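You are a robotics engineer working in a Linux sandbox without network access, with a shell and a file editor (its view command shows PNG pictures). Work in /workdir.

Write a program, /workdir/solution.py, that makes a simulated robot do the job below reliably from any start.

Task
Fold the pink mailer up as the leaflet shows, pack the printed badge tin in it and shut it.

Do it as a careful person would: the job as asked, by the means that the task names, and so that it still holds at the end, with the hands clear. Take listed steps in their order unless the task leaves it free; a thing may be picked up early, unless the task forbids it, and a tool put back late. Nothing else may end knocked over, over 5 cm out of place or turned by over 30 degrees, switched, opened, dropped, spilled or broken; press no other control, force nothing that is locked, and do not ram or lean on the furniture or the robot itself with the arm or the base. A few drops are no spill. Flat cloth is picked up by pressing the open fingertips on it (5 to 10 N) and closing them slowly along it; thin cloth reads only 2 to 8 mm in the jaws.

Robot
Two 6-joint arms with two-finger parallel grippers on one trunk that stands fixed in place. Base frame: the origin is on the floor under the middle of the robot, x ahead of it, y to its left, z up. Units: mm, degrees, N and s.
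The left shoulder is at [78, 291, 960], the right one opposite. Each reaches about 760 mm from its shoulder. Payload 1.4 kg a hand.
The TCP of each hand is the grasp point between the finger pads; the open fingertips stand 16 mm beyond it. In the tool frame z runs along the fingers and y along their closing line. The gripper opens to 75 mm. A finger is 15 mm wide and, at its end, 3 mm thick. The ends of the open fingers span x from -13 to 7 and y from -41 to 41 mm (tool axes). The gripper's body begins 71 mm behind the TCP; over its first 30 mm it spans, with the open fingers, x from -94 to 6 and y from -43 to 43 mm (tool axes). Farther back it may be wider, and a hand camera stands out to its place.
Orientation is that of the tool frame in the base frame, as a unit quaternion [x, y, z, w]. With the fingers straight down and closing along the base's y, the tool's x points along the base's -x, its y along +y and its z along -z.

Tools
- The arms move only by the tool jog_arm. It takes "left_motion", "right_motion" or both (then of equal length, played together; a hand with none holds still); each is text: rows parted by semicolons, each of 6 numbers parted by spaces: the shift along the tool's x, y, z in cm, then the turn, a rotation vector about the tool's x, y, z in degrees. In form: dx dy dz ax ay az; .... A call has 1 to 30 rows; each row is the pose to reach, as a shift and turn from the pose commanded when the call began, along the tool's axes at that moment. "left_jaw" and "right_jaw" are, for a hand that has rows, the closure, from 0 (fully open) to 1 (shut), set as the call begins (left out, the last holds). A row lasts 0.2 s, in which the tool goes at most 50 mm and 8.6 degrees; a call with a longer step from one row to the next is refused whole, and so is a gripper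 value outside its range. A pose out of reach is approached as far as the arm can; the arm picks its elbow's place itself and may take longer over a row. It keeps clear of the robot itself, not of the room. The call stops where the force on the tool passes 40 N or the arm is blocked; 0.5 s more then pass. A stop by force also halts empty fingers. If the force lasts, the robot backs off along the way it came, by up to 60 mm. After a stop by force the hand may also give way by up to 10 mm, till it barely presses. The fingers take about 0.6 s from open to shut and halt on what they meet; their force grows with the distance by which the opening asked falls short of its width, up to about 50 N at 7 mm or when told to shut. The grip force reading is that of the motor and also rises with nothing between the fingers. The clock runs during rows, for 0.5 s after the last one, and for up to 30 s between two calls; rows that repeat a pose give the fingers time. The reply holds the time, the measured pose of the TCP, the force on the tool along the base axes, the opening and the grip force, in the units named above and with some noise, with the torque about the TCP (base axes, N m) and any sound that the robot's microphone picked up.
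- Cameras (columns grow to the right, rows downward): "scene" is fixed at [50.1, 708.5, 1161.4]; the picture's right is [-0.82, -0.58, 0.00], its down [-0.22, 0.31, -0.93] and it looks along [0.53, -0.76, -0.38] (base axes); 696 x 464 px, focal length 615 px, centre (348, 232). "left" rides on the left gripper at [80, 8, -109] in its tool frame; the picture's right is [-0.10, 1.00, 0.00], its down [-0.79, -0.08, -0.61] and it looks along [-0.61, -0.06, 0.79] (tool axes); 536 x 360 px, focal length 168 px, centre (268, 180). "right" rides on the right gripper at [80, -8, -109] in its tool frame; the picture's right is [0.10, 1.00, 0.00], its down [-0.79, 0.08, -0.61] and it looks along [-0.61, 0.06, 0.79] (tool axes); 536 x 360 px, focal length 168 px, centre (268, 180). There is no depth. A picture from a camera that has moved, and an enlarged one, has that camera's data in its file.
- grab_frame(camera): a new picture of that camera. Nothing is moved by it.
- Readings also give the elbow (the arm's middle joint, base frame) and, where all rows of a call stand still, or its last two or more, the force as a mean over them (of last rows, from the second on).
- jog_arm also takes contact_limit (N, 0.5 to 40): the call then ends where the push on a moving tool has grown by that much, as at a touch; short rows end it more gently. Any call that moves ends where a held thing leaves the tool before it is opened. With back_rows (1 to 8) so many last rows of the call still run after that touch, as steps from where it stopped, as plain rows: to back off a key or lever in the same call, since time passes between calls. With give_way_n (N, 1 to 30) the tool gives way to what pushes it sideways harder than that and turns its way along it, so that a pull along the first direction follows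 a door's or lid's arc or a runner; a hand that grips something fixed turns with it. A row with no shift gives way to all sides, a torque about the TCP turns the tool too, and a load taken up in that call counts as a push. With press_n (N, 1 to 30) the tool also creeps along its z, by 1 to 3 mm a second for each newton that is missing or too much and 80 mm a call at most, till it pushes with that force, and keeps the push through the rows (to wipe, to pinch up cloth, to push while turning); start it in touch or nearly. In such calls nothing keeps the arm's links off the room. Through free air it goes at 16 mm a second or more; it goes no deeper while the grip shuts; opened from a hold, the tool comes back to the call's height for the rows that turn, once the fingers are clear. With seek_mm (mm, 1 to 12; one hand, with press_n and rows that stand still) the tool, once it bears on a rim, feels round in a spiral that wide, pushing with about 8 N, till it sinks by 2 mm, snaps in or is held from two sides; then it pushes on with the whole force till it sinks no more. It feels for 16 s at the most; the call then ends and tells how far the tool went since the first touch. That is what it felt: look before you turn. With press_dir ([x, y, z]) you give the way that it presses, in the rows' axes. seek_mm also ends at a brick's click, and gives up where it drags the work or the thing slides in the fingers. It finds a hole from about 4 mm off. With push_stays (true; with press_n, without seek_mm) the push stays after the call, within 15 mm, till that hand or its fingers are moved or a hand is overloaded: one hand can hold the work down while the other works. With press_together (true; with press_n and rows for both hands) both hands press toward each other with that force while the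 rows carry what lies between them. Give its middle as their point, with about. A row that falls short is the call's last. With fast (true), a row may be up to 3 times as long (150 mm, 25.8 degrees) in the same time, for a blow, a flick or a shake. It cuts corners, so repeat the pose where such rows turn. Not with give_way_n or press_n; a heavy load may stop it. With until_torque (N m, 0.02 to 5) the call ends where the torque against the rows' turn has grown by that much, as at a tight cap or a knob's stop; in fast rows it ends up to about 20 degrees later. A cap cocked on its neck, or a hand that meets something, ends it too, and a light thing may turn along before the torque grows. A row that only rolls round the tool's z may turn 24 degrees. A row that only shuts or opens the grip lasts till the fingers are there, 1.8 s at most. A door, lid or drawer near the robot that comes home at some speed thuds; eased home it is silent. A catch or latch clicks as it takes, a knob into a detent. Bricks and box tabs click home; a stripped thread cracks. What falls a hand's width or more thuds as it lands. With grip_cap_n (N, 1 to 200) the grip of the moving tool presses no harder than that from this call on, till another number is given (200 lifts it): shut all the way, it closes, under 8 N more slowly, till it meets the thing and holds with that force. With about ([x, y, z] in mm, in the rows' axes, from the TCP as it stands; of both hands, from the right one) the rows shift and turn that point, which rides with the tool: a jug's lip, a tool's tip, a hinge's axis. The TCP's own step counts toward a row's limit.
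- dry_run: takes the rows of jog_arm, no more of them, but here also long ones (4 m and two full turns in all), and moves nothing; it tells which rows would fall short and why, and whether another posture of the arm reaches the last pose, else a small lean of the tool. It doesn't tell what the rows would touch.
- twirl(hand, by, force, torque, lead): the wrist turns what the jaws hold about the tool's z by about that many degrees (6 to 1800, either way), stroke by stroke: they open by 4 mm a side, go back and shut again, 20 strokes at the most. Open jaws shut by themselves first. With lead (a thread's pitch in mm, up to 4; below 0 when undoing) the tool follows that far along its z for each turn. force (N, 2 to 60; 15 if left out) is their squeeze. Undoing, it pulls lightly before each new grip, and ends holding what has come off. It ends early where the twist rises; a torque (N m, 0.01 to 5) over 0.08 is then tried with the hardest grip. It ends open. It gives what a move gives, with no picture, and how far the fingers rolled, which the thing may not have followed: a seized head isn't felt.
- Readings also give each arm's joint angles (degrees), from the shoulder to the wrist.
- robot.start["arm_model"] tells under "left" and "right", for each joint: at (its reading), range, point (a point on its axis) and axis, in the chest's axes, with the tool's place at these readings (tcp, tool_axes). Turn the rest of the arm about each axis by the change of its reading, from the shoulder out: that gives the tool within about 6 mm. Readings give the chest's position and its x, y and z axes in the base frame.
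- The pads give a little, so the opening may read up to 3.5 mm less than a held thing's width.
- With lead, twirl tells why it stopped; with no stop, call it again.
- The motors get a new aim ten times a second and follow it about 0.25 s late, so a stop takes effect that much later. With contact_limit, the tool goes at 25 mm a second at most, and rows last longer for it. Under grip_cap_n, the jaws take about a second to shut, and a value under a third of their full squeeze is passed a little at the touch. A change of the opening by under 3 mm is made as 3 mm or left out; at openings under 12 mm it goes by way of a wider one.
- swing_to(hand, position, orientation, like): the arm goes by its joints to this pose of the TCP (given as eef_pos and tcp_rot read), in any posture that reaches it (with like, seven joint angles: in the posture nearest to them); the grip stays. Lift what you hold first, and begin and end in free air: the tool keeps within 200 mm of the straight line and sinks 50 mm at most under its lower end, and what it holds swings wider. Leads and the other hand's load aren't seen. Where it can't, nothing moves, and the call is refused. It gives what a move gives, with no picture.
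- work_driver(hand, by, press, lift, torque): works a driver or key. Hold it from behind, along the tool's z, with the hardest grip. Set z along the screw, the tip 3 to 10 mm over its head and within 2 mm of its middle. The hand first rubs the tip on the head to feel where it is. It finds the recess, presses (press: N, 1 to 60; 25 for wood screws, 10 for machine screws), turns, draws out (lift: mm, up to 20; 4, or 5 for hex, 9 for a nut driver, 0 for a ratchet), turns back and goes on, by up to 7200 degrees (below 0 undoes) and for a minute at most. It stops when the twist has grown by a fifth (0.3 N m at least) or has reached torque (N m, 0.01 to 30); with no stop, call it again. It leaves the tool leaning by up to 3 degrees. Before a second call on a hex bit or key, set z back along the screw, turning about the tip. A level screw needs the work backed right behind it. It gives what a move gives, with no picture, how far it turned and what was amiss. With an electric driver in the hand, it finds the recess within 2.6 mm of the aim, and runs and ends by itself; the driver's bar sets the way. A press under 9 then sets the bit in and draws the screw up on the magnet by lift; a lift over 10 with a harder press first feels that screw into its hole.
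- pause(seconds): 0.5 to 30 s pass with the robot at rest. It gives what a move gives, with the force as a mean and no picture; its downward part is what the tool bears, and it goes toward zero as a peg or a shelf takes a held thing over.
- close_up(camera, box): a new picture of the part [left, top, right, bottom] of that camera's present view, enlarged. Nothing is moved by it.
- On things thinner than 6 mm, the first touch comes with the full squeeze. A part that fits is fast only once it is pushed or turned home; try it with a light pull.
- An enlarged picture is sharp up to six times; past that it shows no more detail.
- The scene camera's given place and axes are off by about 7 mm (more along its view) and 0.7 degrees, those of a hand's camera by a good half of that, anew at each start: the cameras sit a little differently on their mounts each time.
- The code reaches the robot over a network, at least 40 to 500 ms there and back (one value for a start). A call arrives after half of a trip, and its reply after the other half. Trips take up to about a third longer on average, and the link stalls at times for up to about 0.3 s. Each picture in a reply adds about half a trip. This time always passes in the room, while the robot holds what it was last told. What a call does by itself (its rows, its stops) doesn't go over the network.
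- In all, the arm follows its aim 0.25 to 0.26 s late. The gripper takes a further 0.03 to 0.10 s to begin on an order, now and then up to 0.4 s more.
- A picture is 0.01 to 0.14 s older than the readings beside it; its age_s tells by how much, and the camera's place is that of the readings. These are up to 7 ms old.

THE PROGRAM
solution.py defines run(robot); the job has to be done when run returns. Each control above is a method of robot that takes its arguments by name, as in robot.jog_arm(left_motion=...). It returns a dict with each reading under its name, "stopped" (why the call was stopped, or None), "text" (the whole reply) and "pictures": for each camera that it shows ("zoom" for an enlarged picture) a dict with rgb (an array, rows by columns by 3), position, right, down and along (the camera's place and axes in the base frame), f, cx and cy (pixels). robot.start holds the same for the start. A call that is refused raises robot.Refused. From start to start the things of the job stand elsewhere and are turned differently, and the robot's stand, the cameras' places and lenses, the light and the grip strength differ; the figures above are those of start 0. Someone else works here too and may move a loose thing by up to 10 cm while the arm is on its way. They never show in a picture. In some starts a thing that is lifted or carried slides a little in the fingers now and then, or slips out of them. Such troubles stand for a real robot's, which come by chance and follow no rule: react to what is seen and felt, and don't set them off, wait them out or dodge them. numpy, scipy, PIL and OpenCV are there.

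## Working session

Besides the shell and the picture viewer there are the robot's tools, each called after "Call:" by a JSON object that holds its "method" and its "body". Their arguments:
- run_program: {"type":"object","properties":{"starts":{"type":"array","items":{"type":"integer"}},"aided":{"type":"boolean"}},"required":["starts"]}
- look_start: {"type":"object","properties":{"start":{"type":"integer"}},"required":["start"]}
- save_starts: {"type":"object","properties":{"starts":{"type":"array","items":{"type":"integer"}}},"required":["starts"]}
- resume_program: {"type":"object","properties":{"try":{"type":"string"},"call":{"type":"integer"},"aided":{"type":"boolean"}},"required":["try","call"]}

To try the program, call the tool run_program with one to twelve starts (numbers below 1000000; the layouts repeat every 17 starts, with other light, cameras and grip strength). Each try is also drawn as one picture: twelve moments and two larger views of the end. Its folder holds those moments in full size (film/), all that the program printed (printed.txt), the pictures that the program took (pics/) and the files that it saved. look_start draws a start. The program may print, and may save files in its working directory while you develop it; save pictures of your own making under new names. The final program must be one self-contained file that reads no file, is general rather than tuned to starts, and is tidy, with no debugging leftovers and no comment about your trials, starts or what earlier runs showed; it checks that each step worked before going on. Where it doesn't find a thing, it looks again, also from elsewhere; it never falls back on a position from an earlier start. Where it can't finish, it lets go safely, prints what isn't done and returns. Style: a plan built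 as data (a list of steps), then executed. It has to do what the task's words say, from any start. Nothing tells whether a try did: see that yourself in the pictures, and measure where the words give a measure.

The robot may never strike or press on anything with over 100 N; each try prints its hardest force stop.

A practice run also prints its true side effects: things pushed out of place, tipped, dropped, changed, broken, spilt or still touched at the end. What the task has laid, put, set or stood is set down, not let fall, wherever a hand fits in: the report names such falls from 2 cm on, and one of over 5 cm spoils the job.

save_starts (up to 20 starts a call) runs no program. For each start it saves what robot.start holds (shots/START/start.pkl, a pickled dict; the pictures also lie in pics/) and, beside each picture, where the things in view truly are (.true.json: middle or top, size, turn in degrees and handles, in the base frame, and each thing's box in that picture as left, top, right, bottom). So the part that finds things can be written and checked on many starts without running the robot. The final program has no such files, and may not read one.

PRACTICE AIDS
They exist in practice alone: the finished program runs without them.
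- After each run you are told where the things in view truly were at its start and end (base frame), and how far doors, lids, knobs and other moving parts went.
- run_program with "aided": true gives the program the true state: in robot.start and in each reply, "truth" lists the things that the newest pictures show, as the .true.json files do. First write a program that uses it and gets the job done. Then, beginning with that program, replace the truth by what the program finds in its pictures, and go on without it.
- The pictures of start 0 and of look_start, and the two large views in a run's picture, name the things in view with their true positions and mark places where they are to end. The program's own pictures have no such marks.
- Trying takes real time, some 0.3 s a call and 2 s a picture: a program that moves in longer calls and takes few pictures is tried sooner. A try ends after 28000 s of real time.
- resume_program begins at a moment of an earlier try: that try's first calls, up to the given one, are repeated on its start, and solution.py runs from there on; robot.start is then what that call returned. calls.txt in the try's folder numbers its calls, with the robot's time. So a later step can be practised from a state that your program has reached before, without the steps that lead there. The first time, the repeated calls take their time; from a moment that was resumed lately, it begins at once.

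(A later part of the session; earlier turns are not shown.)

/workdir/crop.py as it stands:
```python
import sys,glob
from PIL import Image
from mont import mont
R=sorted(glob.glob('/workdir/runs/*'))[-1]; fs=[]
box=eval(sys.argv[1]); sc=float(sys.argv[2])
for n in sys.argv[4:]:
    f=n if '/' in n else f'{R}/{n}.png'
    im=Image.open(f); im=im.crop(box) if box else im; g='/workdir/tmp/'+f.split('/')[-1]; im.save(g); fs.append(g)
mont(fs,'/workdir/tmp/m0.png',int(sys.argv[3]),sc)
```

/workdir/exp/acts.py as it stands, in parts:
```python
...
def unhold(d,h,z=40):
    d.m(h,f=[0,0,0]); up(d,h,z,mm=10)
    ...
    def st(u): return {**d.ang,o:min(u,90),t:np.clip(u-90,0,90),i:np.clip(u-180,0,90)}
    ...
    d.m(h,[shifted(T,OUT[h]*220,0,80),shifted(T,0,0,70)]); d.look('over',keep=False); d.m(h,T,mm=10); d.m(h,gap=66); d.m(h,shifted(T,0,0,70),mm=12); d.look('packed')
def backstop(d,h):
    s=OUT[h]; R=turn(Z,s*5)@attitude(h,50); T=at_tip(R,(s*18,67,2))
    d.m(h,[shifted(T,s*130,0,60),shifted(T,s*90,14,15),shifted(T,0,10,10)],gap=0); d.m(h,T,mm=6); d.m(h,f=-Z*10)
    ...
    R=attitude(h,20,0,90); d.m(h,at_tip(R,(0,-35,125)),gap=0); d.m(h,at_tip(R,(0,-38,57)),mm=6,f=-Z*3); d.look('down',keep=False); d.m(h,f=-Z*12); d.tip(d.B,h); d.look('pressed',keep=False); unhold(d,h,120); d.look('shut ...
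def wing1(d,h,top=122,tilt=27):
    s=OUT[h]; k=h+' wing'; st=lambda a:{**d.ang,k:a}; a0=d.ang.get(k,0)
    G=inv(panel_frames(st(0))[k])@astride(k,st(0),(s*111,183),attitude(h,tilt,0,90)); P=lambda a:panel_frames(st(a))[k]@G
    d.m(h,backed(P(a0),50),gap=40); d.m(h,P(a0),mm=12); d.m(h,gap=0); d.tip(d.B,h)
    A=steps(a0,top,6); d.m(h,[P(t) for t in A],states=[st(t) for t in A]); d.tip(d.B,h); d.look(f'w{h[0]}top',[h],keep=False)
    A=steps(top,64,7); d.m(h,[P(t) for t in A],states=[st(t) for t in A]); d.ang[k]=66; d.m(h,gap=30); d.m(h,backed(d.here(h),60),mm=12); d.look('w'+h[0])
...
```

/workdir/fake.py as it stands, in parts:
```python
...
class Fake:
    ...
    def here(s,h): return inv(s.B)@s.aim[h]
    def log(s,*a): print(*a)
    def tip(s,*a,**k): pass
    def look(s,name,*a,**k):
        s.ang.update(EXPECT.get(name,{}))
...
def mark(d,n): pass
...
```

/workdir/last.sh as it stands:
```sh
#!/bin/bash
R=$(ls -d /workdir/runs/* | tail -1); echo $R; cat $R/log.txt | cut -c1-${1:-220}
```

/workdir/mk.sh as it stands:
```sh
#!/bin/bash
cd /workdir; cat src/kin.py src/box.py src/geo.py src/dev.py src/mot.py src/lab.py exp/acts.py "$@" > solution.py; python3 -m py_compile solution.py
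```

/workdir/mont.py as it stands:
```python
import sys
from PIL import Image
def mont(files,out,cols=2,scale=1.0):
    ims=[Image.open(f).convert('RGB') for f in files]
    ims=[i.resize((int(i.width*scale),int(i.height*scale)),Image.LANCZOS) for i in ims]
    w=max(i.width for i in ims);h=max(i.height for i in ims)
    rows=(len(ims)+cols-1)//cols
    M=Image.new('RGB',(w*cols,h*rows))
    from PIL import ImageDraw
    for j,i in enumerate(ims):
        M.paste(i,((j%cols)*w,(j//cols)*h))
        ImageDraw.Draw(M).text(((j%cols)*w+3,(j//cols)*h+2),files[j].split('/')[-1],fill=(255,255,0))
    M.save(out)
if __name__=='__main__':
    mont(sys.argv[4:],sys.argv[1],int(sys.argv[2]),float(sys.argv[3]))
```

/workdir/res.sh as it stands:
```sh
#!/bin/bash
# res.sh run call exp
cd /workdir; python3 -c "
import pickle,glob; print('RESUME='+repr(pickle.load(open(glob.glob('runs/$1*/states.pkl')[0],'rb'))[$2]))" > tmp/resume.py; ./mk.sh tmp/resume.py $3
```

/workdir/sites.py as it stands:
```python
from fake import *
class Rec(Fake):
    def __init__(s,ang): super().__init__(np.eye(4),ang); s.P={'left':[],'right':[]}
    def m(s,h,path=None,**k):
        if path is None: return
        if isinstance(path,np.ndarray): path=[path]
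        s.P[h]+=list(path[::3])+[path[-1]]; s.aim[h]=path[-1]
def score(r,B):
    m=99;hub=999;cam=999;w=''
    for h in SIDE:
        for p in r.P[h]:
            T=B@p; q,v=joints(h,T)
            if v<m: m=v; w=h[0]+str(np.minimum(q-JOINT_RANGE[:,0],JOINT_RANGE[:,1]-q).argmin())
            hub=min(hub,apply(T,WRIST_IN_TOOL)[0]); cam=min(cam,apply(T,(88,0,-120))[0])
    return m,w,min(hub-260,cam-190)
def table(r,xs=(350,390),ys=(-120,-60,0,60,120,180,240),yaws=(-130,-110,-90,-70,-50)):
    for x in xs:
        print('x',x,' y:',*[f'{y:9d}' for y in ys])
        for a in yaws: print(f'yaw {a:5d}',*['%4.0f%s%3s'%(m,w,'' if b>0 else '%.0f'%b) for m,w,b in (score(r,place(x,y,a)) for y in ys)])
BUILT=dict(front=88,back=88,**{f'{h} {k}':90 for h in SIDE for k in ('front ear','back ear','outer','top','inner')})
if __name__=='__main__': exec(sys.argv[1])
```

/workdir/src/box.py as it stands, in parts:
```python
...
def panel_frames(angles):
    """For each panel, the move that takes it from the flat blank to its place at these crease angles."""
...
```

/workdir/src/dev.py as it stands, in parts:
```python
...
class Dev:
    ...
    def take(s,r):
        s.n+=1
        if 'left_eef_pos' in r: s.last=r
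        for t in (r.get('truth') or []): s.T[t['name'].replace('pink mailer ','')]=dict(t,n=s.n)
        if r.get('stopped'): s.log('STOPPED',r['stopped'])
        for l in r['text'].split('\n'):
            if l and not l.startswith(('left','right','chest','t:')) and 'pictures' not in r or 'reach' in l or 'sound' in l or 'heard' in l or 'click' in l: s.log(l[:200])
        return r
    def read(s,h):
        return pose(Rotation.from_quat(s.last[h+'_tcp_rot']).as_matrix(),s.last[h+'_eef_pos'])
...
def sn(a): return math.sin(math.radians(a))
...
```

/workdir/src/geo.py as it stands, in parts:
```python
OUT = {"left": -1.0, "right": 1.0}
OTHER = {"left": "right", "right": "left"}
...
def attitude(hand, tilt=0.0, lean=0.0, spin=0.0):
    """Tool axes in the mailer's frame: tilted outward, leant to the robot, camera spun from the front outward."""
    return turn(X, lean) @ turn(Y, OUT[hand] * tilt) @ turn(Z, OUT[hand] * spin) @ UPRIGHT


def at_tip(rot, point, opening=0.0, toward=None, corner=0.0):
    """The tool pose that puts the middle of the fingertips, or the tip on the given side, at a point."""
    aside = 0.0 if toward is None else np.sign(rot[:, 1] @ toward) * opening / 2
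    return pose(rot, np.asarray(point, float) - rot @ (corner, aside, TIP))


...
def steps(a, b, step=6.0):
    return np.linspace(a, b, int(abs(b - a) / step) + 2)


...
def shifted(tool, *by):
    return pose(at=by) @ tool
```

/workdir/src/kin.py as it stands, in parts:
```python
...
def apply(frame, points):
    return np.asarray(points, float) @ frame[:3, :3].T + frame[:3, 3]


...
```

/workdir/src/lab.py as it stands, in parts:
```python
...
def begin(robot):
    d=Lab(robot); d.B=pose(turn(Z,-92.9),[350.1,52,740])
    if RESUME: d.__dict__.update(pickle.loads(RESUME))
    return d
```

View /workdir/tmp/m0.png

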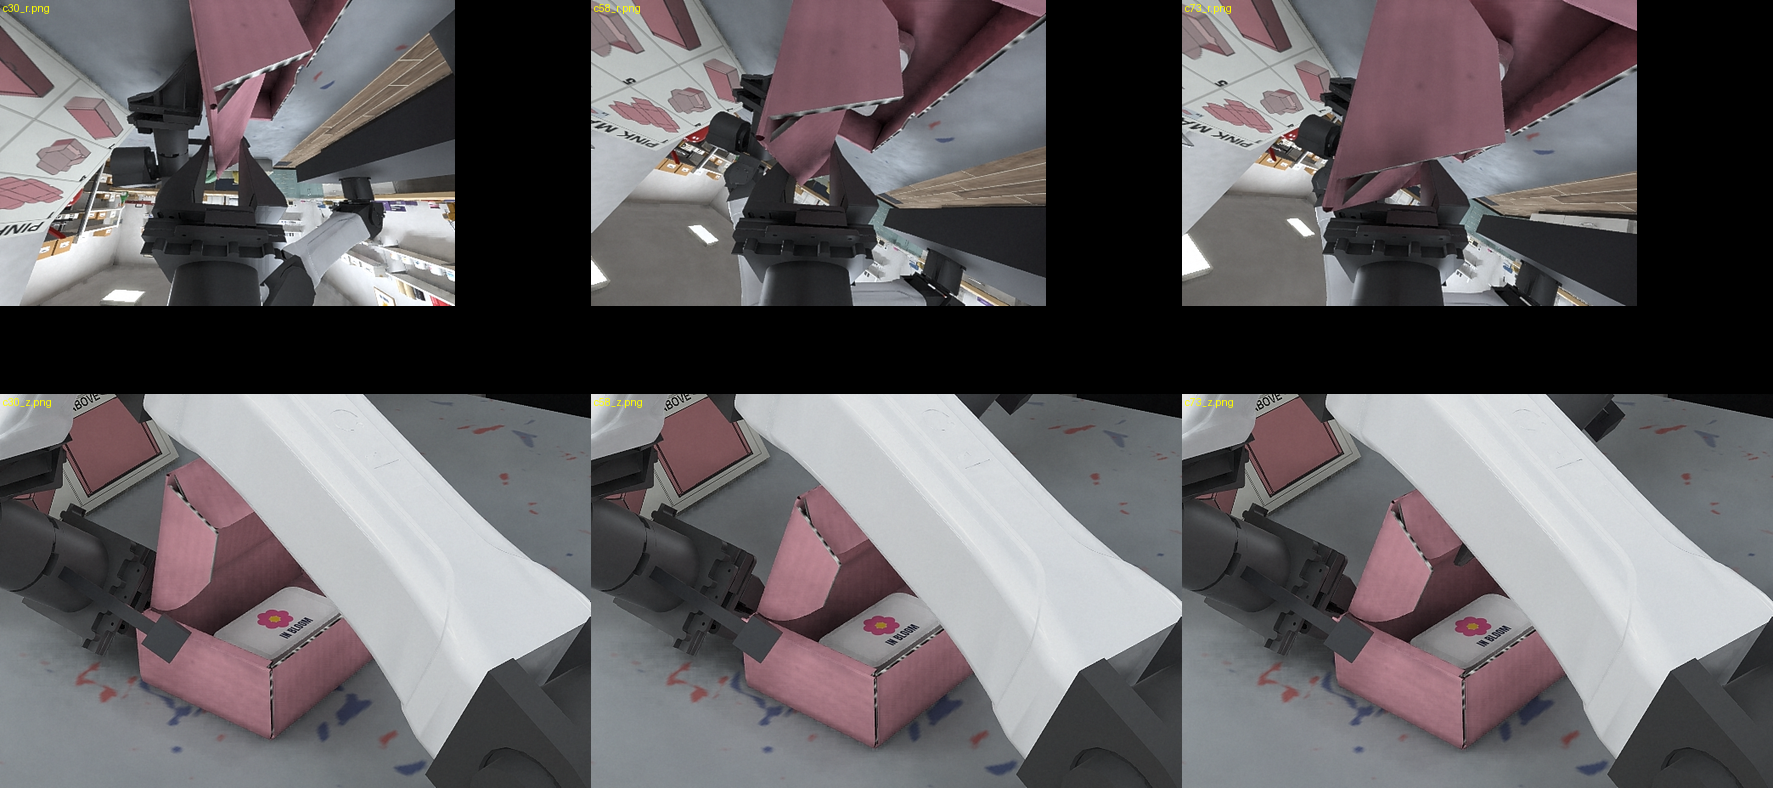

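```bash
cd /workdir
python3 - <<'E'
s=open('/workdir/exp/acts.py').read()
a=s.index("def backstop"); b=s.index("def wing1")
s=s[:a]+s[b:]+'''def ridge(d,h,top=72):
    s=OUT[h]; a0=d.ang.get('lid',0); st=lambda a:{**d.ang,'lid':a}
    P=lambda a:at_tip(attitude(h,35,np.interp(a,(0,70),(-10,8))),apply(panel_frames(st(a))['lid'],(0,219.1,1.4))+(0,-1.5,3))
    F=lambda a:-Z*min(5,1.2/max(sn(a),.01))-Y*np.interp(a,(0,14),(1,0))
    T=P(a0); d.m(h,[shifted(T,s*120,0,25),shifted(T,0,0,22)],gap=0); d.m(h,T,mm=6); d.m(h,f=F(0)); d.look('r0',[h],keep=False)
    for a,b in zip((a0,20,45),(20,45,top)):
        A=steps(a,b,3); d.m(h,[P(v) for v in A],f=[F(v) for v in A],states=[st(v) for v in A]); d.tip(d.B,h); d.look(f'r{b}',[h,'zoom'],keep=False)
    A=steps(top,35,6); d.m(h,[P(v) for v in A],f=Z*0,states=[st(v) for v in A]); d.ang['lid']=37; d.m(h,shifted(d.here(h),0,0,25)); d.look('ridge')
def shut(d,h,t1=114,dt=24,top=73):
    s=OUT[h]; a0,t0=d.ang['lid'],d.ang['tuck']; st=lambda a,t:{**d.ang,'lid':a,'tuck':t}; r=56
    rear=lambda a:apply(panel_frames(st(a,0))['lid'],(0,109.4+r,0))
    v=apply(panel_frames(st(58,t1))['tuck'],(0,219.1+dt,0))-rear(58); g=np.linalg.norm(v); l0=math.degrees(math.atan2(v[2],-v[1])); d.log('gap',g,'lean',l0)
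    P=lambda a,g:at_tip(attitude(h,25,l0+a-58,90),rear(a),g,Y,corner=5)
    F=lambda a:panel_frames(st(a,0))['lid'][:3,2]*2*(a-a0+20)/r
    T=P(a0,75); d.m(h,shifted(T,0,0,75),gap=75); d.m(h,T,mm=10)
    A=steps(a0,58,3); d.m(h,[P(a,75) for a in A],f=[F(a) for a in A],states=[st(a,t0) for a in A]); d.tip(d.B,h); d.look('c58',keep=False)
    for gg in (66,57,g): d.m(h,[P(58,gg)],gap=gg,states=[st(58,t1)])
    d.tip(d.B,h); d.look('tucked',keep=False)
    A=steps(58,top,3); d.m(h,[P(a,g) for a in A],f=[F(a) for a in A],states=[st(a,t1) for a in A]); d.tip(d.B,h); d.look('c73',keep=False)
    d.ang=st(top,100); d.m(h,P(top,66),gap=66); d.m(h,shifted(d.here(h),0,0,55),f=Z*0,mm=8); d.look('in',['left','right','zoom'])
def home(d,h):
    R=attitude(h,20,0,90); d.m(h,at_tip(R,(0,-30,135)),gap=0); d.m(h,at_tip(R,(0,-36,57)),mm=6,f=-Z*3); d.look('down',keep=False); d.m(h,f=-Z*12); d.tip(d.B,h); d.look('pressed',keep=False); unhold(d,h,130); d.look('shut',['left','right','zoom'])
'''
open('/workdir/exp/acts.py','w').write(s)
E
cat > exp/e16.py <<'E'
def run(robot):
    d=begin(robot)
    ridge(d,'right'); mark(d,'ridge')
    if d.ang['lid']<25: return
    shut(d,'right'); mark(d,'in')
    home(d,'right'); d.take(d.r.pause(seconds=20)); d.look('end',['left','right','zoom'])
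E
python3 sites.py "
d=Fake(place(386,0,-95),{**BUILT,'tuck':82,'left wing':95,'right wing':95}); park(d,'right'); park(d,'left'); ridge(d,'right'); shut(d,'right')
"; ./res.sh 044 472 exp/e16.py
```

```text
gap 51.142457764692935 lean 6.1463339289153245
shut 188 r 10  | tuck:fing=3@9-9
shut 189 r 9  | tuck:fing=3@0-8
shut 190 r 1  | tuck:fing=1@0-0
shut 192 r 7  | tuck:fing=1@0-6
shut 193 r 1  | front:tip=-1@0-0 lid:tip=0@0-0 tuck:tip=3@0-0
```

Call:
{"method": "resume_program", "body": {"try": "044_start10", "call": 472, "aided": true}}

```text
start 10: the program ran to its end; ended at 1013 s after 53 calls; force stops 0; side effects: none; picture: runs/045_start10/film.png
truly, at the start (base frame, mm): pink mailer middle [350.0, 52.0, 741.0], turned -93.0 degrees; printed badge tin middle [387.0, -255.0, 752.0], turned 137.0 degrees; pink mailer inside top [354.0, 52.0, 743.0], turned -93.0 degrees; pink mailer front wall middle [267.0, 56.0, 741.0], turned to 0.0 degrees (shut 90.0, open 0.0); pink mailer right inner wall middle [341.0, -127.0, 741.0], turned to 0.0 degrees (shut 90.0, open 0.0); pink mailer left outer wall middle [356.0, 172.0, 741.0], turned to -0.0 degrees (shut 90.0, open 0.0); pink mailer left front ear middle [274.0, 171.0, 741.0], turned to -0.0 degrees (shut 90.0, open 0.0); pink mailer right wall top middle [343.0, -98.0, 741.0], turned to 0.0 degrees (shut 90.0, open 0.0); pink mailer back wall middle [433.0, 48.0, 741.0], turned to -0.0 degrees (shut 90.0, open 0.0); pink mailer left wall top middle [357.0, 202.0, 741.0], turned to 0.0 degrees (shut 90.0, open 0.0); pink mailer right outer wall middle [344.0, -68.0, 741.0], turned to -0.0 degrees (shut 90.0, open 0.0); pink mailer left back ear middle [437.0, 163.0, 741.0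], turned to 0.0 degrees (shut 90.0, open 0.0); pink mailer right front ear middle [263.0, -58.0, 741.0], turned to -0.0 degrees (shut 90.0, open 0.0); pink mailer left inner wall middle [359.0, 231.0, 741.0], turned to 0.0 degrees (shut 90.0, open 0.0); pink mailer right back ear middle [426.0, -66.0, 741.0], turned to 0.0 degrees (shut 90.0, open 0.0); pink mailer lid middle [514.0, 44.0, 741.0], turned to -0.0 degrees (shut 90.0, open 0.0)
truly, at the end (base frame, mm): pink mailer middle [411.0, 6.0, 741.0], turned -90.0 degrees; printed badge tin middle [403.0, 17.0, 755.0], turned -91.0 degrees; pink mailer inside top [415.0, 6.0, 743.0], turned -90.0 degrees; pink mailer tuck flap middle [372.0, 6.0, 858.0], turned to 82.9 degrees (shut 90.0, open 0.0); pink mailer lid middle [429.0, 6.0, 833.0], turned to 44.4 degrees (shut 90.0, open 0.0); pink mailer left wall top middle [412.0, 96.0, 795.0], turned to 80.6 degrees (shut 90.0, open 0.0); pink mailer front wall middle [355.0, 6.0, 768.0], turned to 90.1 degrees (shut 90.0, open 0.0); pink mailer left lid wing middle [414.0, 87.0, 821.0], turned to 91.9 degrees (shut 90.0, open 0.0); pink mailer right lid wing middle [414.0, -75.0, 821.0], turned to 93.3 degrees (shut 90.0, open 0.0); pink mailer left outer wall middle [412.0, 99.0, 768.0], turned to 89.5 degrees (shut 90.0, open 0.0); pink mailer left inner wall middle [412.0, 92.0, 770.0], turned to 98.5 degrees (shut 90.0, open 0.0); pink mailer right wall top middle [411.0, -84.0, 795.0], turned to 80.3 degrees (shut 90.0, open 0.0); pink mailer right inner wall middle [411.0, -81.0, 770.0], turned to 98.8 degrees (shut 90.0, open 0.0); pink mailer right outer wall middle [411.0, -88.0, 768.0], turned to 89.6 degrees (shut 90.0, open 0.0); pink mailer back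 wall middle [468.0, 6.0, 768.0], turned to 90.5 degrees (shut 90.0, open 0.0); mailer leaflet middle [748.0, -20.0, 873.0], turned -89.0 degrees
truly, parts that move: pink mailer front wall turns from 90 (shut) to 0 (open) degrees: 0 at the start, 0 to 90.2 on the way, 90.1 at the end; pink mailer right inner wall turns from 90 (shut) to 0 (open) degrees: 0 at the start, 0 to 98.9 on the way, 98.8 at the end; pink mailer left outer wall turns from 90 (shut) to 0 (open) degrees: -0 at the start, -0 to 89.6 on the way, 89.5 at the end; pink mailer left front ear turns from 90 (shut) to 0 (open) degrees: -0 at the start, -0 to 89.5 on the way, 89.5 at the end; pink mailer right wall top turns from 90 (shut) to 0 (open) degrees: 0 at the start, 0 to 80.3 on the way, 80.3 at the end; pink mailer back wall turns from 90 (shut) to 0 (open) degrees: -0 at the start, -0 to 91.5 on the way, 90.5 at the end; pink mailer left wall top turns from 90 (shut) to 0 (open) degrees: 0 at the start, 0 to 80.6 on the way, 80.6 at the end; pink mailer right outer wall turns from 90 (shut) to 0 (open) degrees: -0 at the start, -0 to 89.6 on the way, 89.6 at the end
```

```bash
cd /workdir && ./last.sh 400 | sed -E 's/ [lr](fe|be|o|t|i)=[0-9]+//g'
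```

```text
/workdir/runs/045_start10
[476] r0 BOX [386.  -2.] -95.4 z 741.0 tilt 0 front=90 back=90 lid=1 tuck=83 lw=92 rw=94
[477]  r aim [  0.   18.8 160.7] err [-0.1  4.6  2.1] F [-1.3  5.2  5.2] gap 0.0
[479] r20 BOX [386.   -1.8] -95.5 z 741.0 tilt 0 front=90 back=92 lid=14 tuck=83 lw=92 rw=94
[480]  r aim [  0.  -26.  132.8] err [-0.   0.7  2.7] F [-2.   4.5  1.5] gap 0.0
[482] r45 BOX [386.   -1.8] -95.5 z 741.0 tilt 0 front=90 back=92 lid=43 tuck=83 lw=92 rw=94
[483]  r aim [  0.  -51.6  88.4] err [-0.2 -2.4  0.6] F [0.9 0.4 3.8] gap 0.0
[485] r72 BOX [386.   -1.8] -95.6 z 741.0 tilt 0 front=90 back=91 lid=71 tuck=83 lw=92 rw=94
[489] ridge BOX [386.   -1.8] -95.6 z 741.0 tilt 0 front=90 back=91 lid=39 tuck=83 lw=92 rw=94
[490] MARK ridge
[490] gap 51.142457764692935 lean 2.8463339289153917
[493]  r aim [ -4.5 -29.7  84.3] err [0.3 0.  0.5] F [-2.6  4.6  2.3] gap 75.0
[495] c58 BOX [383.   -2.3] -95.6 z 741.0 tilt 0 front=90 back=91 lid=58 tuck=83 lw=92 rw=93
[498]  r aim [ -4.5 -17.8  84.9] err [ 0.5 -6.8  0.3] F [ 2.1 -4.1  2.6] gap 51.3
[500] tucked BOX [380.9  -1.6] -95.7 z 741.0 tilt 0 front=90 back=91 lid=61 tuck=109 lw=92 rw=93
[501]  r aim [ -4.5 -23.3  64.9] err [ 0.4 -5.8 -1.3] F [-3.4  2.6  3. ] gap 51.5
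[503] c73 BOX [381.9  -1.4] -95.7 z 741.0 tilt 0 front=90 back=91 lid=77 tuck=108 lw=92 rw=93
[508] in BOX [380.  -2.] -96.1 z 741.0 tilt 0 front=90 back=91 lid=43 tuck=82 lw=92 rw=93
[509] MARK in
[513] down BOX [400.6   4. ] -90.9 z 741.0 tilt 0 front=90 back=90 lid=60 tuck=94 lw=92 rw=93
[514]  r aim [ -0. -36.  57.] err [ 25.5 -18.9 -30.5] F [-1.  -0.8  2.5] gap 0.0
[516] pressed BOX [403.6   2. ] -89.8 z 741.0 tilt 0 front=90 back=90 lid=62 tuck=85 lw=92 rw=93
[521] shut BOX [411.4   5.8] -90.2 z 741.0 tilt 0 front=90 back=90 lid=44 tuck=83 lw=92 rw=93
[525] end BOX [411.4   5.8] -90.2 z 741.0 tilt 0 front=90 back=90 lid=44 tuck=83 lw=92 rw=93
```

```bash
cd /workdir
python3 crop.py None 0.9 3 c58_r tucked_r c73_r in_r c73_l in_l
```

```text
(no output)
```

View /workdir/tmp/m0.png

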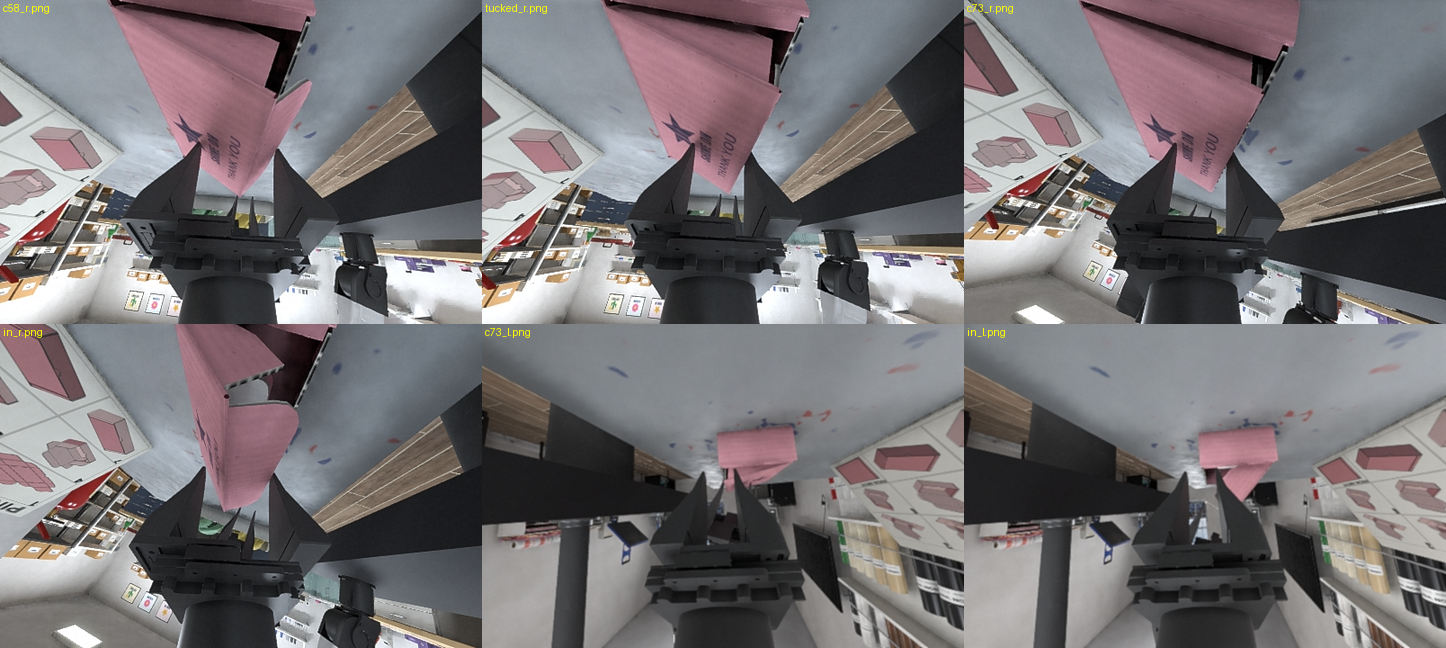

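```bash
cd /workdir && python3 - <<'E'
s=open('/workdir/exp/acts.py').read()
a=s.index("    d.ang=st(top,100); d.m(h,P(top,66)"); b=s.index("def home")
s=s[:a]+'''    Q=lambda a:at_tip(attitude(h,25,l0+top-58,90),rear(a),75,Y,corner=5)
    d.ang=st(90,90); d.m(h,[Q(top+3),Q(top+6)],gap=75); d.tip(d.B,h); d.look('open',keep=False)
    d.m(h,[Q(85),Q(90)],f=-Z*5); d.tip(d.B,h); d.look('c90',keep=False)
    for f in (10,20): d.m(h,f=-Z*f); d.tip(d.B,h); d.look(f'f{f}',keep=False)
    unhold(d,h,130); d.look('in',['left','right','zoom'])
'''+s[b:]
open('/workdir/exp/acts.py','w').write(s)
E
cat > exp/e16.py <<'E'
def run(robot):
    d=begin(robot)
    shut(d,'right'); mark(d,'in')
    for i in range(3): d.take(d.r.pause(seconds=20)); d.look('end',['left','right','zoom'])
E
./res.sh 045 490 exp/e16.py
```

```text
(no output)
```

Call:
{"method": "resume_program", "body": {"try": "045_start10", "call": 490, "aided": true}}

```text
start 10: the program ran to its end; ended at 1056 s after 43 calls; force stops 0; side effects: none; picture: runs/046_start10/film.png
truly, at the start (base frame, mm): pink mailer middle [350.0, 52.0, 741.0], turned -93.0 degrees; printed badge tin middle [387.0, -255.0, 752.0], turned 137.0 degrees; pink mailer inside top [354.0, 52.0, 743.0], turned -93.0 degrees; pink mailer front wall middle [267.0, 56.0, 741.0], turned to 0.0 degrees (shut 90.0, open 0.0); pink mailer right inner wall middle [341.0, -127.0, 741.0], turned to 0.0 degrees (shut 90.0, open 0.0); pink mailer left outer wall middle [356.0, 172.0, 741.0], turned to -0.0 degrees (shut 90.0, open 0.0); pink mailer left front ear middle [274.0, 171.0, 741.0], turned to -0.0 degrees (shut 90.0, open 0.0); pink mailer right wall top middle [343.0, -98.0, 741.0], turned to 0.0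 degrees (shut 90.0, open 0.0); pink mailer back wall middle [433.0, 48.0, 741.0], turned to -0.0 degrees (shut 90.0, open 0.0); pink mailer left wall top middle [357.0, 202.0, 741.0], turned to 0.0 degrees (shut 90.0, open 0.0); pink mailer right outer wall middle [344.0, -68.0, 741.0], turned to -0.0 degrees (shut 90.0, open 0.0); pink mailer left back ear middle [437.0, 163.0, 741.0], turned to 0.0 degrees (shut 90.0, open 0.0); pink mailer right front ear middle [263.0, -58.0, 741.0], turned to -0.0 degrees (shut 90.0, open 0.0); pink mailer left inner wall middle [359.0, 231.0, 741.0], turned to 0.0 degrees (shut 90.0, open 0.0); pink mailer right back ear middle [426.0, -66.0, 741.0], turned to 0.0 degrees (shut 90.0, open 0.0); pink mailer lid middle [514.0, 44.0, 741.0], turned to -0.0 degrees (shut 90.0, open 0.0)
truly, at the end (base frame, mm): pink mailer middle [378.0, 2.0, 741.0], turned -96.0 degrees; printed badge tin middle [381.0, 10.0, 755.0], turned -97.0 degrees; pink mailer tuck flap middle [327.0, 8.0, 807.0], turned to 102.7 degrees (shut 90.0, open 0.0); pink mailer lid middle [381.0, 2.0, 812.0], turned to 69.7 degrees (shut 90.0, open 0.0); pink mailer left wall top middle [388.0, 92.0, 795.0], turned to 80.6 degrees (shut 90.0, open 0.0); pink mailer left lid wing middle [383.0, 84.0, 794.0], turned to 92.0 degrees (shut 90.0, open 0.0); pink mailer left outer wall middle [388.0, 95.0, 768.0], turned to 89.5 degrees (shut 90.0, open 0.0); pink mailer front wall middle [322.0, 9.0, 768.0], turned to 89.9 degrees (shut 90.0, open 0.0); pink mailer left inner wall middle [388.0, 88.0, 770.0], turned to 98.5 degrees (shut 90.0, open 0.0); pink mailer right lid wing middle [365.0, -77.0, 795.0], turned to 93.4 degrees (shut 90.0, open 0.0); pink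 mailer right wall top middle [368.0, -87.0, 795.0], turned to 80.3 degrees (shut 90.0, open 0.0); pink mailer right inner wall middle [368.0, -83.0, 770.0], turned to 98.9 degrees (shut 90.0, open 0.0); pink mailer right outer wall middle [367.0, -90.0, 768.0], turned to 89.6 degrees (shut 90.0, open 0.0); mailer leaflet middle [748.0, -20.0, 873.0], turned -89.0 degrees
truly, parts that move: pink mailer front wall turns from 90 (shut) to 0 (open) degrees: 0 at the start, 0 to 90.2 on the way, 89.9 at the end; pink mailer right inner wall turns from 90 (shut) to 0 (open) degrees: 0 at the start, 0 to 98.9 on the way, 98.9 at the end; pink mailer left outer wall turns from 90 (shut) to 0 (open) degrees: -0 at the start, -0 to 89.6 on the way, 89.5 at the end; pink mailer left front ear turns from 90 (shut) to 0 (open) degrees: -0 at the start, -0 to -0 on the way, -0 at the end; pink mailer right wall top turns from 90 (shut) to 0 (open) degrees: 0 at the start, 0 to 80.3 on the way, 80.3 at the end; pink mailer back wall turns from 90 (shut) to 0 (open) degrees: -0 at the start, -0 to 91.5 on the way, 91.4 at the end; pink mailer left wall top turns from 90 (shut) to 0 (open) degrees: 0 at the start, 0 to 80.6 on the way, 80.6 at the end; pink mailer right outer wall turns from 90 (shut) to 0 (open) degrees: -0 at the start, -0 to 89.6 on the way, 89.6 at the end
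```

```bash
cd /workdir && ./last.sh 400 | sed -E 's/ [lr](fe|be|o|t|i)=[0-9]+//g'
```

```text
/workdir/runs/046_start10
[490] gap 51.142457764692935 lean 2.8463339289153917
[493]  r aim [ -4.5 -29.7  84.3] err [-0.1 -0.1  0.4] F [-2.3  3.5  0.4] gap 75.0
[495] c58 BOX [382.6  -2. ] -95.9 z 741.0 tilt 0 front=90 back=91 lid=59 tuck=83 lw=92 rw=93
[498]  r aim [ -4.5 -17.8  84.9] err [ 0.1 -7.6  0. ] F [ 2.5 -3.4  2.7] gap 51.3
[500] tucked BOX [380.3  -1. ] -95.9 z 741.0 tilt 0 front=90 back=91 lid=61 tuck=110 lw=92 rw=93
[501]  r aim [ -4.5 -23.3  64.9] err [ 0.  -6.1 -1.2] F [-2.9  2.3  2.3] gap 51.5
[503] c73 BOX [382.  -1.] -96.1 z 741.0 tilt 0 front=90 back=91 lid=77 tuck=108 lw=92 rw=93
[504]  r aim [ -4.5 -36.1  55.5] err [-4.9 10.3  9.2] F [2.2 1.8 9.2] gap 74.3
[506] open BOX [380.    3.7] -96.1 z 742.0 tilt 0 front=89 back=91 lid=70 tuck=104 lw=92 rw=93
[507]  r aim [ -4.5 -37.1  44.9] err [-3.8  7.3 13.3] F [ 3.6 -0.  14. ] gap 74.3
[509] c90 BOX [380.5   3.6] -96.4 z 741.0 tilt 0 front=90 back=91 lid=71 tuck=102 lw=92 rw=93
[510]  r aim [ -4.5 -37.1  44.9] err [-3.5  6.2 11.9] F [ 2.2 -0.4 19. ] gap 74.3
[512] f10 BOX [380.5   3.6] -96.4 z 741.0 tilt 0 front=90 back=91 lid=71 tuck=102 lw=92 rw=93
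[513]  r aim [ -4.5 -37.1  44.9] err [1.3 1.5 3.8] F [ 2.1 -1.6 24.8] gap 74.3
[515] f20 BOX [380.5   3.6] -96.4 z 741.0 tilt 0 front=90 back=91 lid=71 tuck=102 lw=92 rw=93
[520] in BOX [377.8   2.4] -96.4 z 741.0 tilt 0 front=90 back=91 lid=70 tuck=103 lw=92 rw=93
[521] MARK in
[525] end BOX [377.8   2.4] -96.4 z 741.0 tilt 0 front=90 back=91 lid=70 tuck=103 lw=92 rw=93
[529] end BOX [377.8   2.4] -96.4 z 741.0 tilt 0 front=90 back=91 lid=70 tuck=103 lw=92 rw=93
[533] end BOX [377.8   2.4] -96.4 z 741.0 tilt 0 front=90 back=91 lid=70 tuck=103 lw=92 rw=93
```

```bash
cd /workdir && python3 crop.py "(150,0,400,230)" 1.8 4 c73_r open_r c90_r in_r; python3 - <<'E'
import pickle
p=pickle.load(open('/workdir/runs/046_start10/end_r.pkl','rb'))
for k in ('lid','tuck flap','right lid wing','right inner wall','pink mailer','printed badge tin'):
    print(k,{a:b for a,b in p['truth'].get(k,{}).items()})
E
```

```text
lid {'name': 'pink mailer lid', 'centre': [381.0, 2.0, 812.0], 'moves': 'turns', 'axis': [-0.11, -0.99, 0.0], 'pivot': [433.0, -4.0, 794.0], 'now': 69.7, 'shut_open': [90.0, 0.0], 'n': 532}
tuck flap {'name': 'pink mailer tuck flap', 'centre': [327.0, 8.0, 807.0], 'handles': [[325.0, 8.0, 792.0]], 'moves': 'turns', 'axis': [-0.11, -0.99, 0.0], 'pivot': [330.0, 8.0, 830.0], 'now': 102.7, 'shut_open': [90.0, 0.0], 'n': 532}
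right lid wing {'name': 'pink mailer right lid wing', 'centre': [365.0, -77.0, 795.0], 'handles': [[348.0, -75.0, 783.0]], 'moves': 'turns', 'axis': [0.94, -0.11, -0.32], 'pivot': [373.0, -80.0, 812.0], 'now': 93.4, 'shut_open': [90.0, 0.0], 'n': 532}
right inner wall {'name': 'pink mailer right inner wall', 'centre': [368.0, -83.0, 770.0], 'handles': [[368.0, -83.0, 751.0]], 'moves': 'turns', 'axis': [-0.99, 0.11, 0.0], 'pivot': [368.0, -84.0, 796.0], 'now': 98.9, 'shut_open': [90.0, 0.0], 'n': 532}
pink mailer {'name': 'pink mailer', 'centre': [378.0, 2.0, 741.0], 'size': [186.0, 113.0, 3.0], 'yaw': -96.0, 'tilt': 0, 'foot_top_z': [740.0, 743.0], 'n': 532}
printed badge tin {'name': 'printed badge tin', 'centre': [381.0, 10.0, 755.0], 'size': [95.0, 55.0, 24.0], 'yaw': -97.0, 'tilt': 0, 'foot_top_z': [743.0, 767.0], 'n': 532}
```

View /workdir/tmp/m0.png

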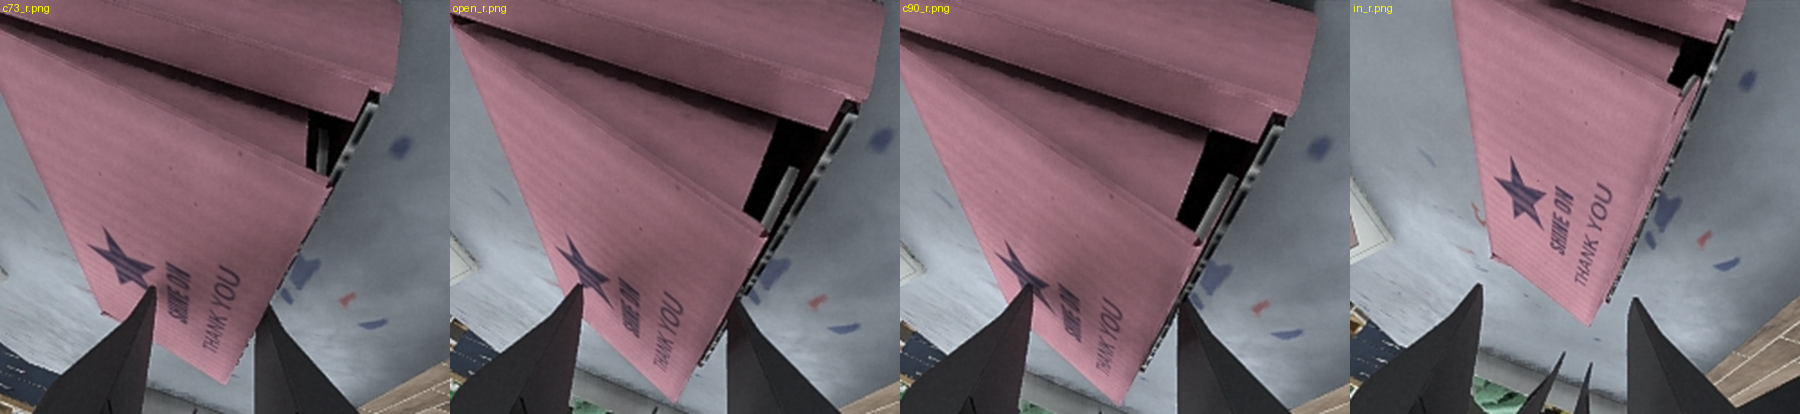

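```bash
cd /workdir
python3 - <<'E'
s=open('/workdir/exp/acts.py').read()
a=s.index("    Q=lambda a:at_tip(attitude(h,25,l0+top-58")
s=s[:a]+'''    o=OTHER[h]; R=attitude(o,40,0,90); Q=lambda a:at_tip(R,apply(panel_frames(st(a,0))['lid'],(-s*38,109.4+88,0)),corner=5)
    d.ang=st(top,t1); d.m(o,[shifted(Q(top),-s*110,0,50),shifted(Q(top),0,0,30)],gap=0); d.m(o,Q(top+5),mm=6,f=-Z*1.5); d.look('both',keep=False)
    d.m(h,[shifted(d.here(h),0,-3,3),shifted(d.here(h),0,-8,10),shifted(d.here(h),0,-8,45),shifted(d.here(h),s*110,-8,60)],gap=70,f=Z*0,mm=12); d.look('off',keep=False)
    A=steps(top+5,91,3); d.m(o,[Q(a) for a in A],f=-Z*3,states=[st(a,90) for a in A]); d.ang=st(90,90); d.tip(d.B,o); d.look('c90',keep=False)
    for f in (10,20): d.m(o,f=-Z*f); d.tip(d.B,o); d.look(f'f{f}',keep=False)
    unhold(d,o,130); d.look('in',['left','right','zoom'])
'''
s=s.replace("(0,109.4+r,0))\n    v=apply(panel_frames(st(58,t1))['tuck'],(0,219.1+dt,0))","(s*28,109.4+r,0))\n    v=apply(panel_frames(st(58,t1))['tuck'],(s*28,219.1+dt,0))").replace("P=lambda a,g:at_tip(attitude(h,25,l0+a-58,90)","P=lambda a,g:at_tip(attitude(h,33,l0+a-58,90)")
open('/workdir/exp/acts.py','w').write(s)
E
python3 sites.py "
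d=Fake(place(386,0,-95),{**BUILT,'lid':39,'tuck':82,'left wing':95,'right wing':95}); park(d,'right'); park(d,'left'); shut(d,'right')
"; ./res.sh 045 490 exp/e16.py
```

```text
gap 51.142457764692935 lean 6.1463339289153245
shut 188 r 10  | tuck:fing=3@9-9
shut 189 r 8  | tuck:fing=3@0-7
shut 190 r 1  | tuck:fing=1@0-0
shut 192 r 7  | tuck:fing=1@0-6
shut 194 l 20 arms=14fing/fing | 
shut 194 l 5 arms=2fing/fing | lid:fing=-1@4-4
shut 195 r 22 arms=-3fing/fing | 
```

Call:
{"method": "resume_program", "body": {"try": "045_start10", "call": 490, "aided": true}}

```text
start 10: the program ran to its end; ended at 1065 s after 47 calls; force stops 0; side effects: none; picture: runs/047_start10/film.png
truly, at the start (base frame, mm): pink mailer middle [350.0, 52.0, 741.0], turned -93.0 degrees; printed badge tin middle [387.0, -255.0, 752.0], turned 137.0 degrees; pink mailer inside top [354.0, 52.0, 743.0], turned -93.0 degrees; pink mailer front wall middle [267.0, 56.0, 741.0], turned to 0.0 degrees (shut 90.0, open 0.0); pink mailer right inner wall middle [341.0, -127.0, 741.0], turned to 0.0 degrees (shut 90.0, open 0.0); pink mailer left outer wall middle [356.0, 172.0, 741.0], turned to -0.0 degrees (shut 90.0, open 0.0); pink mailer left front ear middle [274.0, 171.0, 741.0], turned to -0.0 degrees (shut 90.0, open 0.0); pink mailer right wall top middle [343.0, -98.0, 741.0], turned to 0.0 degrees (shut 90.0, open 0.0); pink mailer back wall middle [433.0, 48.0, 741.0], turned to -0.0 degrees (shut 90.0, open 0.0); pink mailer left wall top middle [357.0, 202.0, 741.0], turned to 0.0 degrees (shut 90.0, open 0.0); pink mailer right outer wall middle [344.0, -68.0, 741.0], turned to -0.0 degrees (shut 90.0, open 0.0); pink mailer left back ear middle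 [437.0, 163.0, 741.0], turned to 0.0 degrees (shut 90.0, open 0.0); pink mailer right front ear middle [263.0, -58.0, 741.0], turned to -0.0 degrees (shut 90.0, open 0.0); pink mailer left inner wall middle [359.0, 231.0, 741.0], turned to 0.0 degrees (shut 90.0, open 0.0); pink mailer right back ear middle [426.0, -66.0, 741.0], turned to 0.0 degrees (shut 90.0, open 0.0); pink mailer lid middle [514.0, 44.0, 741.0], turned to -0.0 degrees (shut 90.0, open 0.0)
truly, at the end (base frame, mm): pink mailer middle [374.0, -6.0, 741.0], turned -97.0 degrees; pink mailer right wall top middle [362.0, -96.0, 795.0], turned to 80.3 degrees (shut 90.0, open 0.0); pink mailer left wall top middle [385.0, 83.0, 795.0], turned to 80.6 degrees (shut 90.0, open 0.0); pink mailer lid middle [374.0, -6.0, 792.0], turned to 91.2 degrees (shut 90.0, open 0.0); pink mailer right outer wall middle [362.0, -99.0, 768.0], turned to 89.6 degrees (shut 90.0, open 0.0); pink mailer right inner wall middle [363.0, -92.0, 770.0], turned to 98.9 degrees (shut 90.0, open 0.0); pink mailer left lid wing middle [384.0, 75.0, 773.0], turned to 92.0 degrees (shut 90.0, open 0.0); pink mailer left inner wall middle [385.0, 80.0, 770.0], turned to 98.6 degrees (shut 90.0, open 0.0); pink mailer left outer wall middle [385.0, 87.0, 768.0], turned to 89.5 degrees (shut 90.0, open 0.0); pink mailer front wall middle [317.0, 1.0, 768.0], turned to 89.3 degrees (shut 90.0, open 0.0); pink mailer tuck flap middle [320.0, 1.0, 767.0], turned to 88.3 degrees (shut 90.0, open 0.0); pink mailer back wall middle [429.0, -13.0, 768.0], turned to 91.2 degrees (shut 90.0, open 0.0); mailer leaflet middle [748.0, -20.0, 873.0], turned -89.0 degrees
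truly, parts that move: pink mailer front wall turns from 90 (shut) to 0 (open) degrees: 0 at the start, 0 to 90.2 on the way, 89.3 at the end; pink mailer right inner wall turns from 90 (shut) to 0 (open) degrees: 0 at the start, 0 to 98.9 on the way, 98.9 at the end; pink mailer left outer wall turns from 90 (shut) to 0 (open) degrees: -0 at the start, -0 to 89.6 on the way, 89.5 at the end; pink mailer left front ear turns from 90 (shut) to 0 (open) degrees: -0 at the start, -0 to -0 on the way, -0 at the end; pink mailer right wall top turns from 90 (shut) to 0 (open) degrees: 0 at the start, 0 to 80.3 on the way, 80.3 at the end; pink mailer back wall turns from 90 (shut) to 0 (open) degrees: -0 at the start, -0 to 91.4 on the way, 91.2 at the end; pink mailer left wall top turns from 90 (shut) to 0 (open) degrees: 0 at the start, 0 to 80.6 on the way, 80.6 at the end; pink mailer right outer wall turns from 90 (shut) to 0 (open) degrees: -0 at the start, -0 to 89.6 on the way, 89.6 at the end
```

```bash
cd /workdir && ./last.sh 400 | sed -E 's/ [lr](fe|be|o|t|i)=[0-9]+//g'
```

```text
/workdir/runs/047_start10
[490] gap 51.142457764692935 lean 2.8463339289153917
[493]  r aim [ 23.8 -29.7  84.9] err [-0.1  0.4  1. ] F [-1.3  3.   0.6] gap 75.0
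[495] c58 BOX [384.   -2.3] -96.1 z 741.0 tilt 0 front=90 back=91 lid=58 tuck=83 lw=92 rw=93
[498]  r aim [ 23.8 -17.8  85.5] err [-0.1 -7.9  0.1] F [ 0.8 -4.1  3. ] gap 51.3
[500] tucked BOX [382.   -1.7] -96.7 z 741.0 tilt 0 front=90 back=91 lid=61 tuck=107 lw=92 rw=93
[501]  r aim [ 23.8 -23.5  65.4] err [-0.5 -4.8 -0.7] F [-1.7  2.   2.5] gap 51.3
[503] c73 BOX [384.8  -1.7] -96.5 z 741.0 tilt 0 front=90 back=91 lid=77 tuck=106 lw=92 rw=93
[507] both BOX [385.5  -5. ] -96.3 z 741.0 tilt 0 front=89 back=91 lid=79 tuck=106 lw=92 rw=93
[510] off BOX [375.   -8.2] -97.4 z 741.0 tilt 0 front=89 back=91 lid=73 tuck=100 lw=92 rw=93
[511]  l aim [-34.2 -32.3  56. ] err [-0.8  1.1 -0.9] F [-1.3  0.6  5.6] gap 0.0
[513] c90 BOX [373.8  -6. ] -97.1 z 741.0 tilt 0 front=89 back=91 lid=91 tuck=88 lw=92 rw=93
[514]  l aim [-34.2 -32.3  56. ] err [-2.5  1.1 -2.4] F [-0.4  0.4 12.5] gap 0.0
[516] f10 BOX [373.8  -6. ] -97.1 z 741.0 tilt 0 front=89 back=91 lid=91 tuck=88 lw=92 rw=93
[517]  l aim [-34.2 -32.3  56. ] err [-4.4 -1.5 -4.6] F [-1.4 -1.  21.5] gap 0.0
[519] f20 BOX [373.8  -6. ] -97.1 z 741.0 tilt 0 front=89 back=91 lid=91 tuck=88 lw=92 rw=93
[524] in BOX [373.8  -6.2] -97.1 z 741.0 tilt 0 front=89 back=91 lid=91 tuck=88 lw=92 rw=93
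[525] MARK in
[529] end BOX [373.8  -6.2] -97.1 z 741.0 tilt 0 front=89 back=91 lid=91 tuck=88 lw=92 rw=93
[533] end BOX [373.8  -6.2] -97.1 z 741.0 tilt 0 front=89 back=91 lid=91 tuck=88 lw=92 rw=93
[537] end BOX [373.8  -6.2] -97.1 z 741.0 tilt 0 front=89 back=91 lid=91 tuck=88 lw=92 rw=93
```

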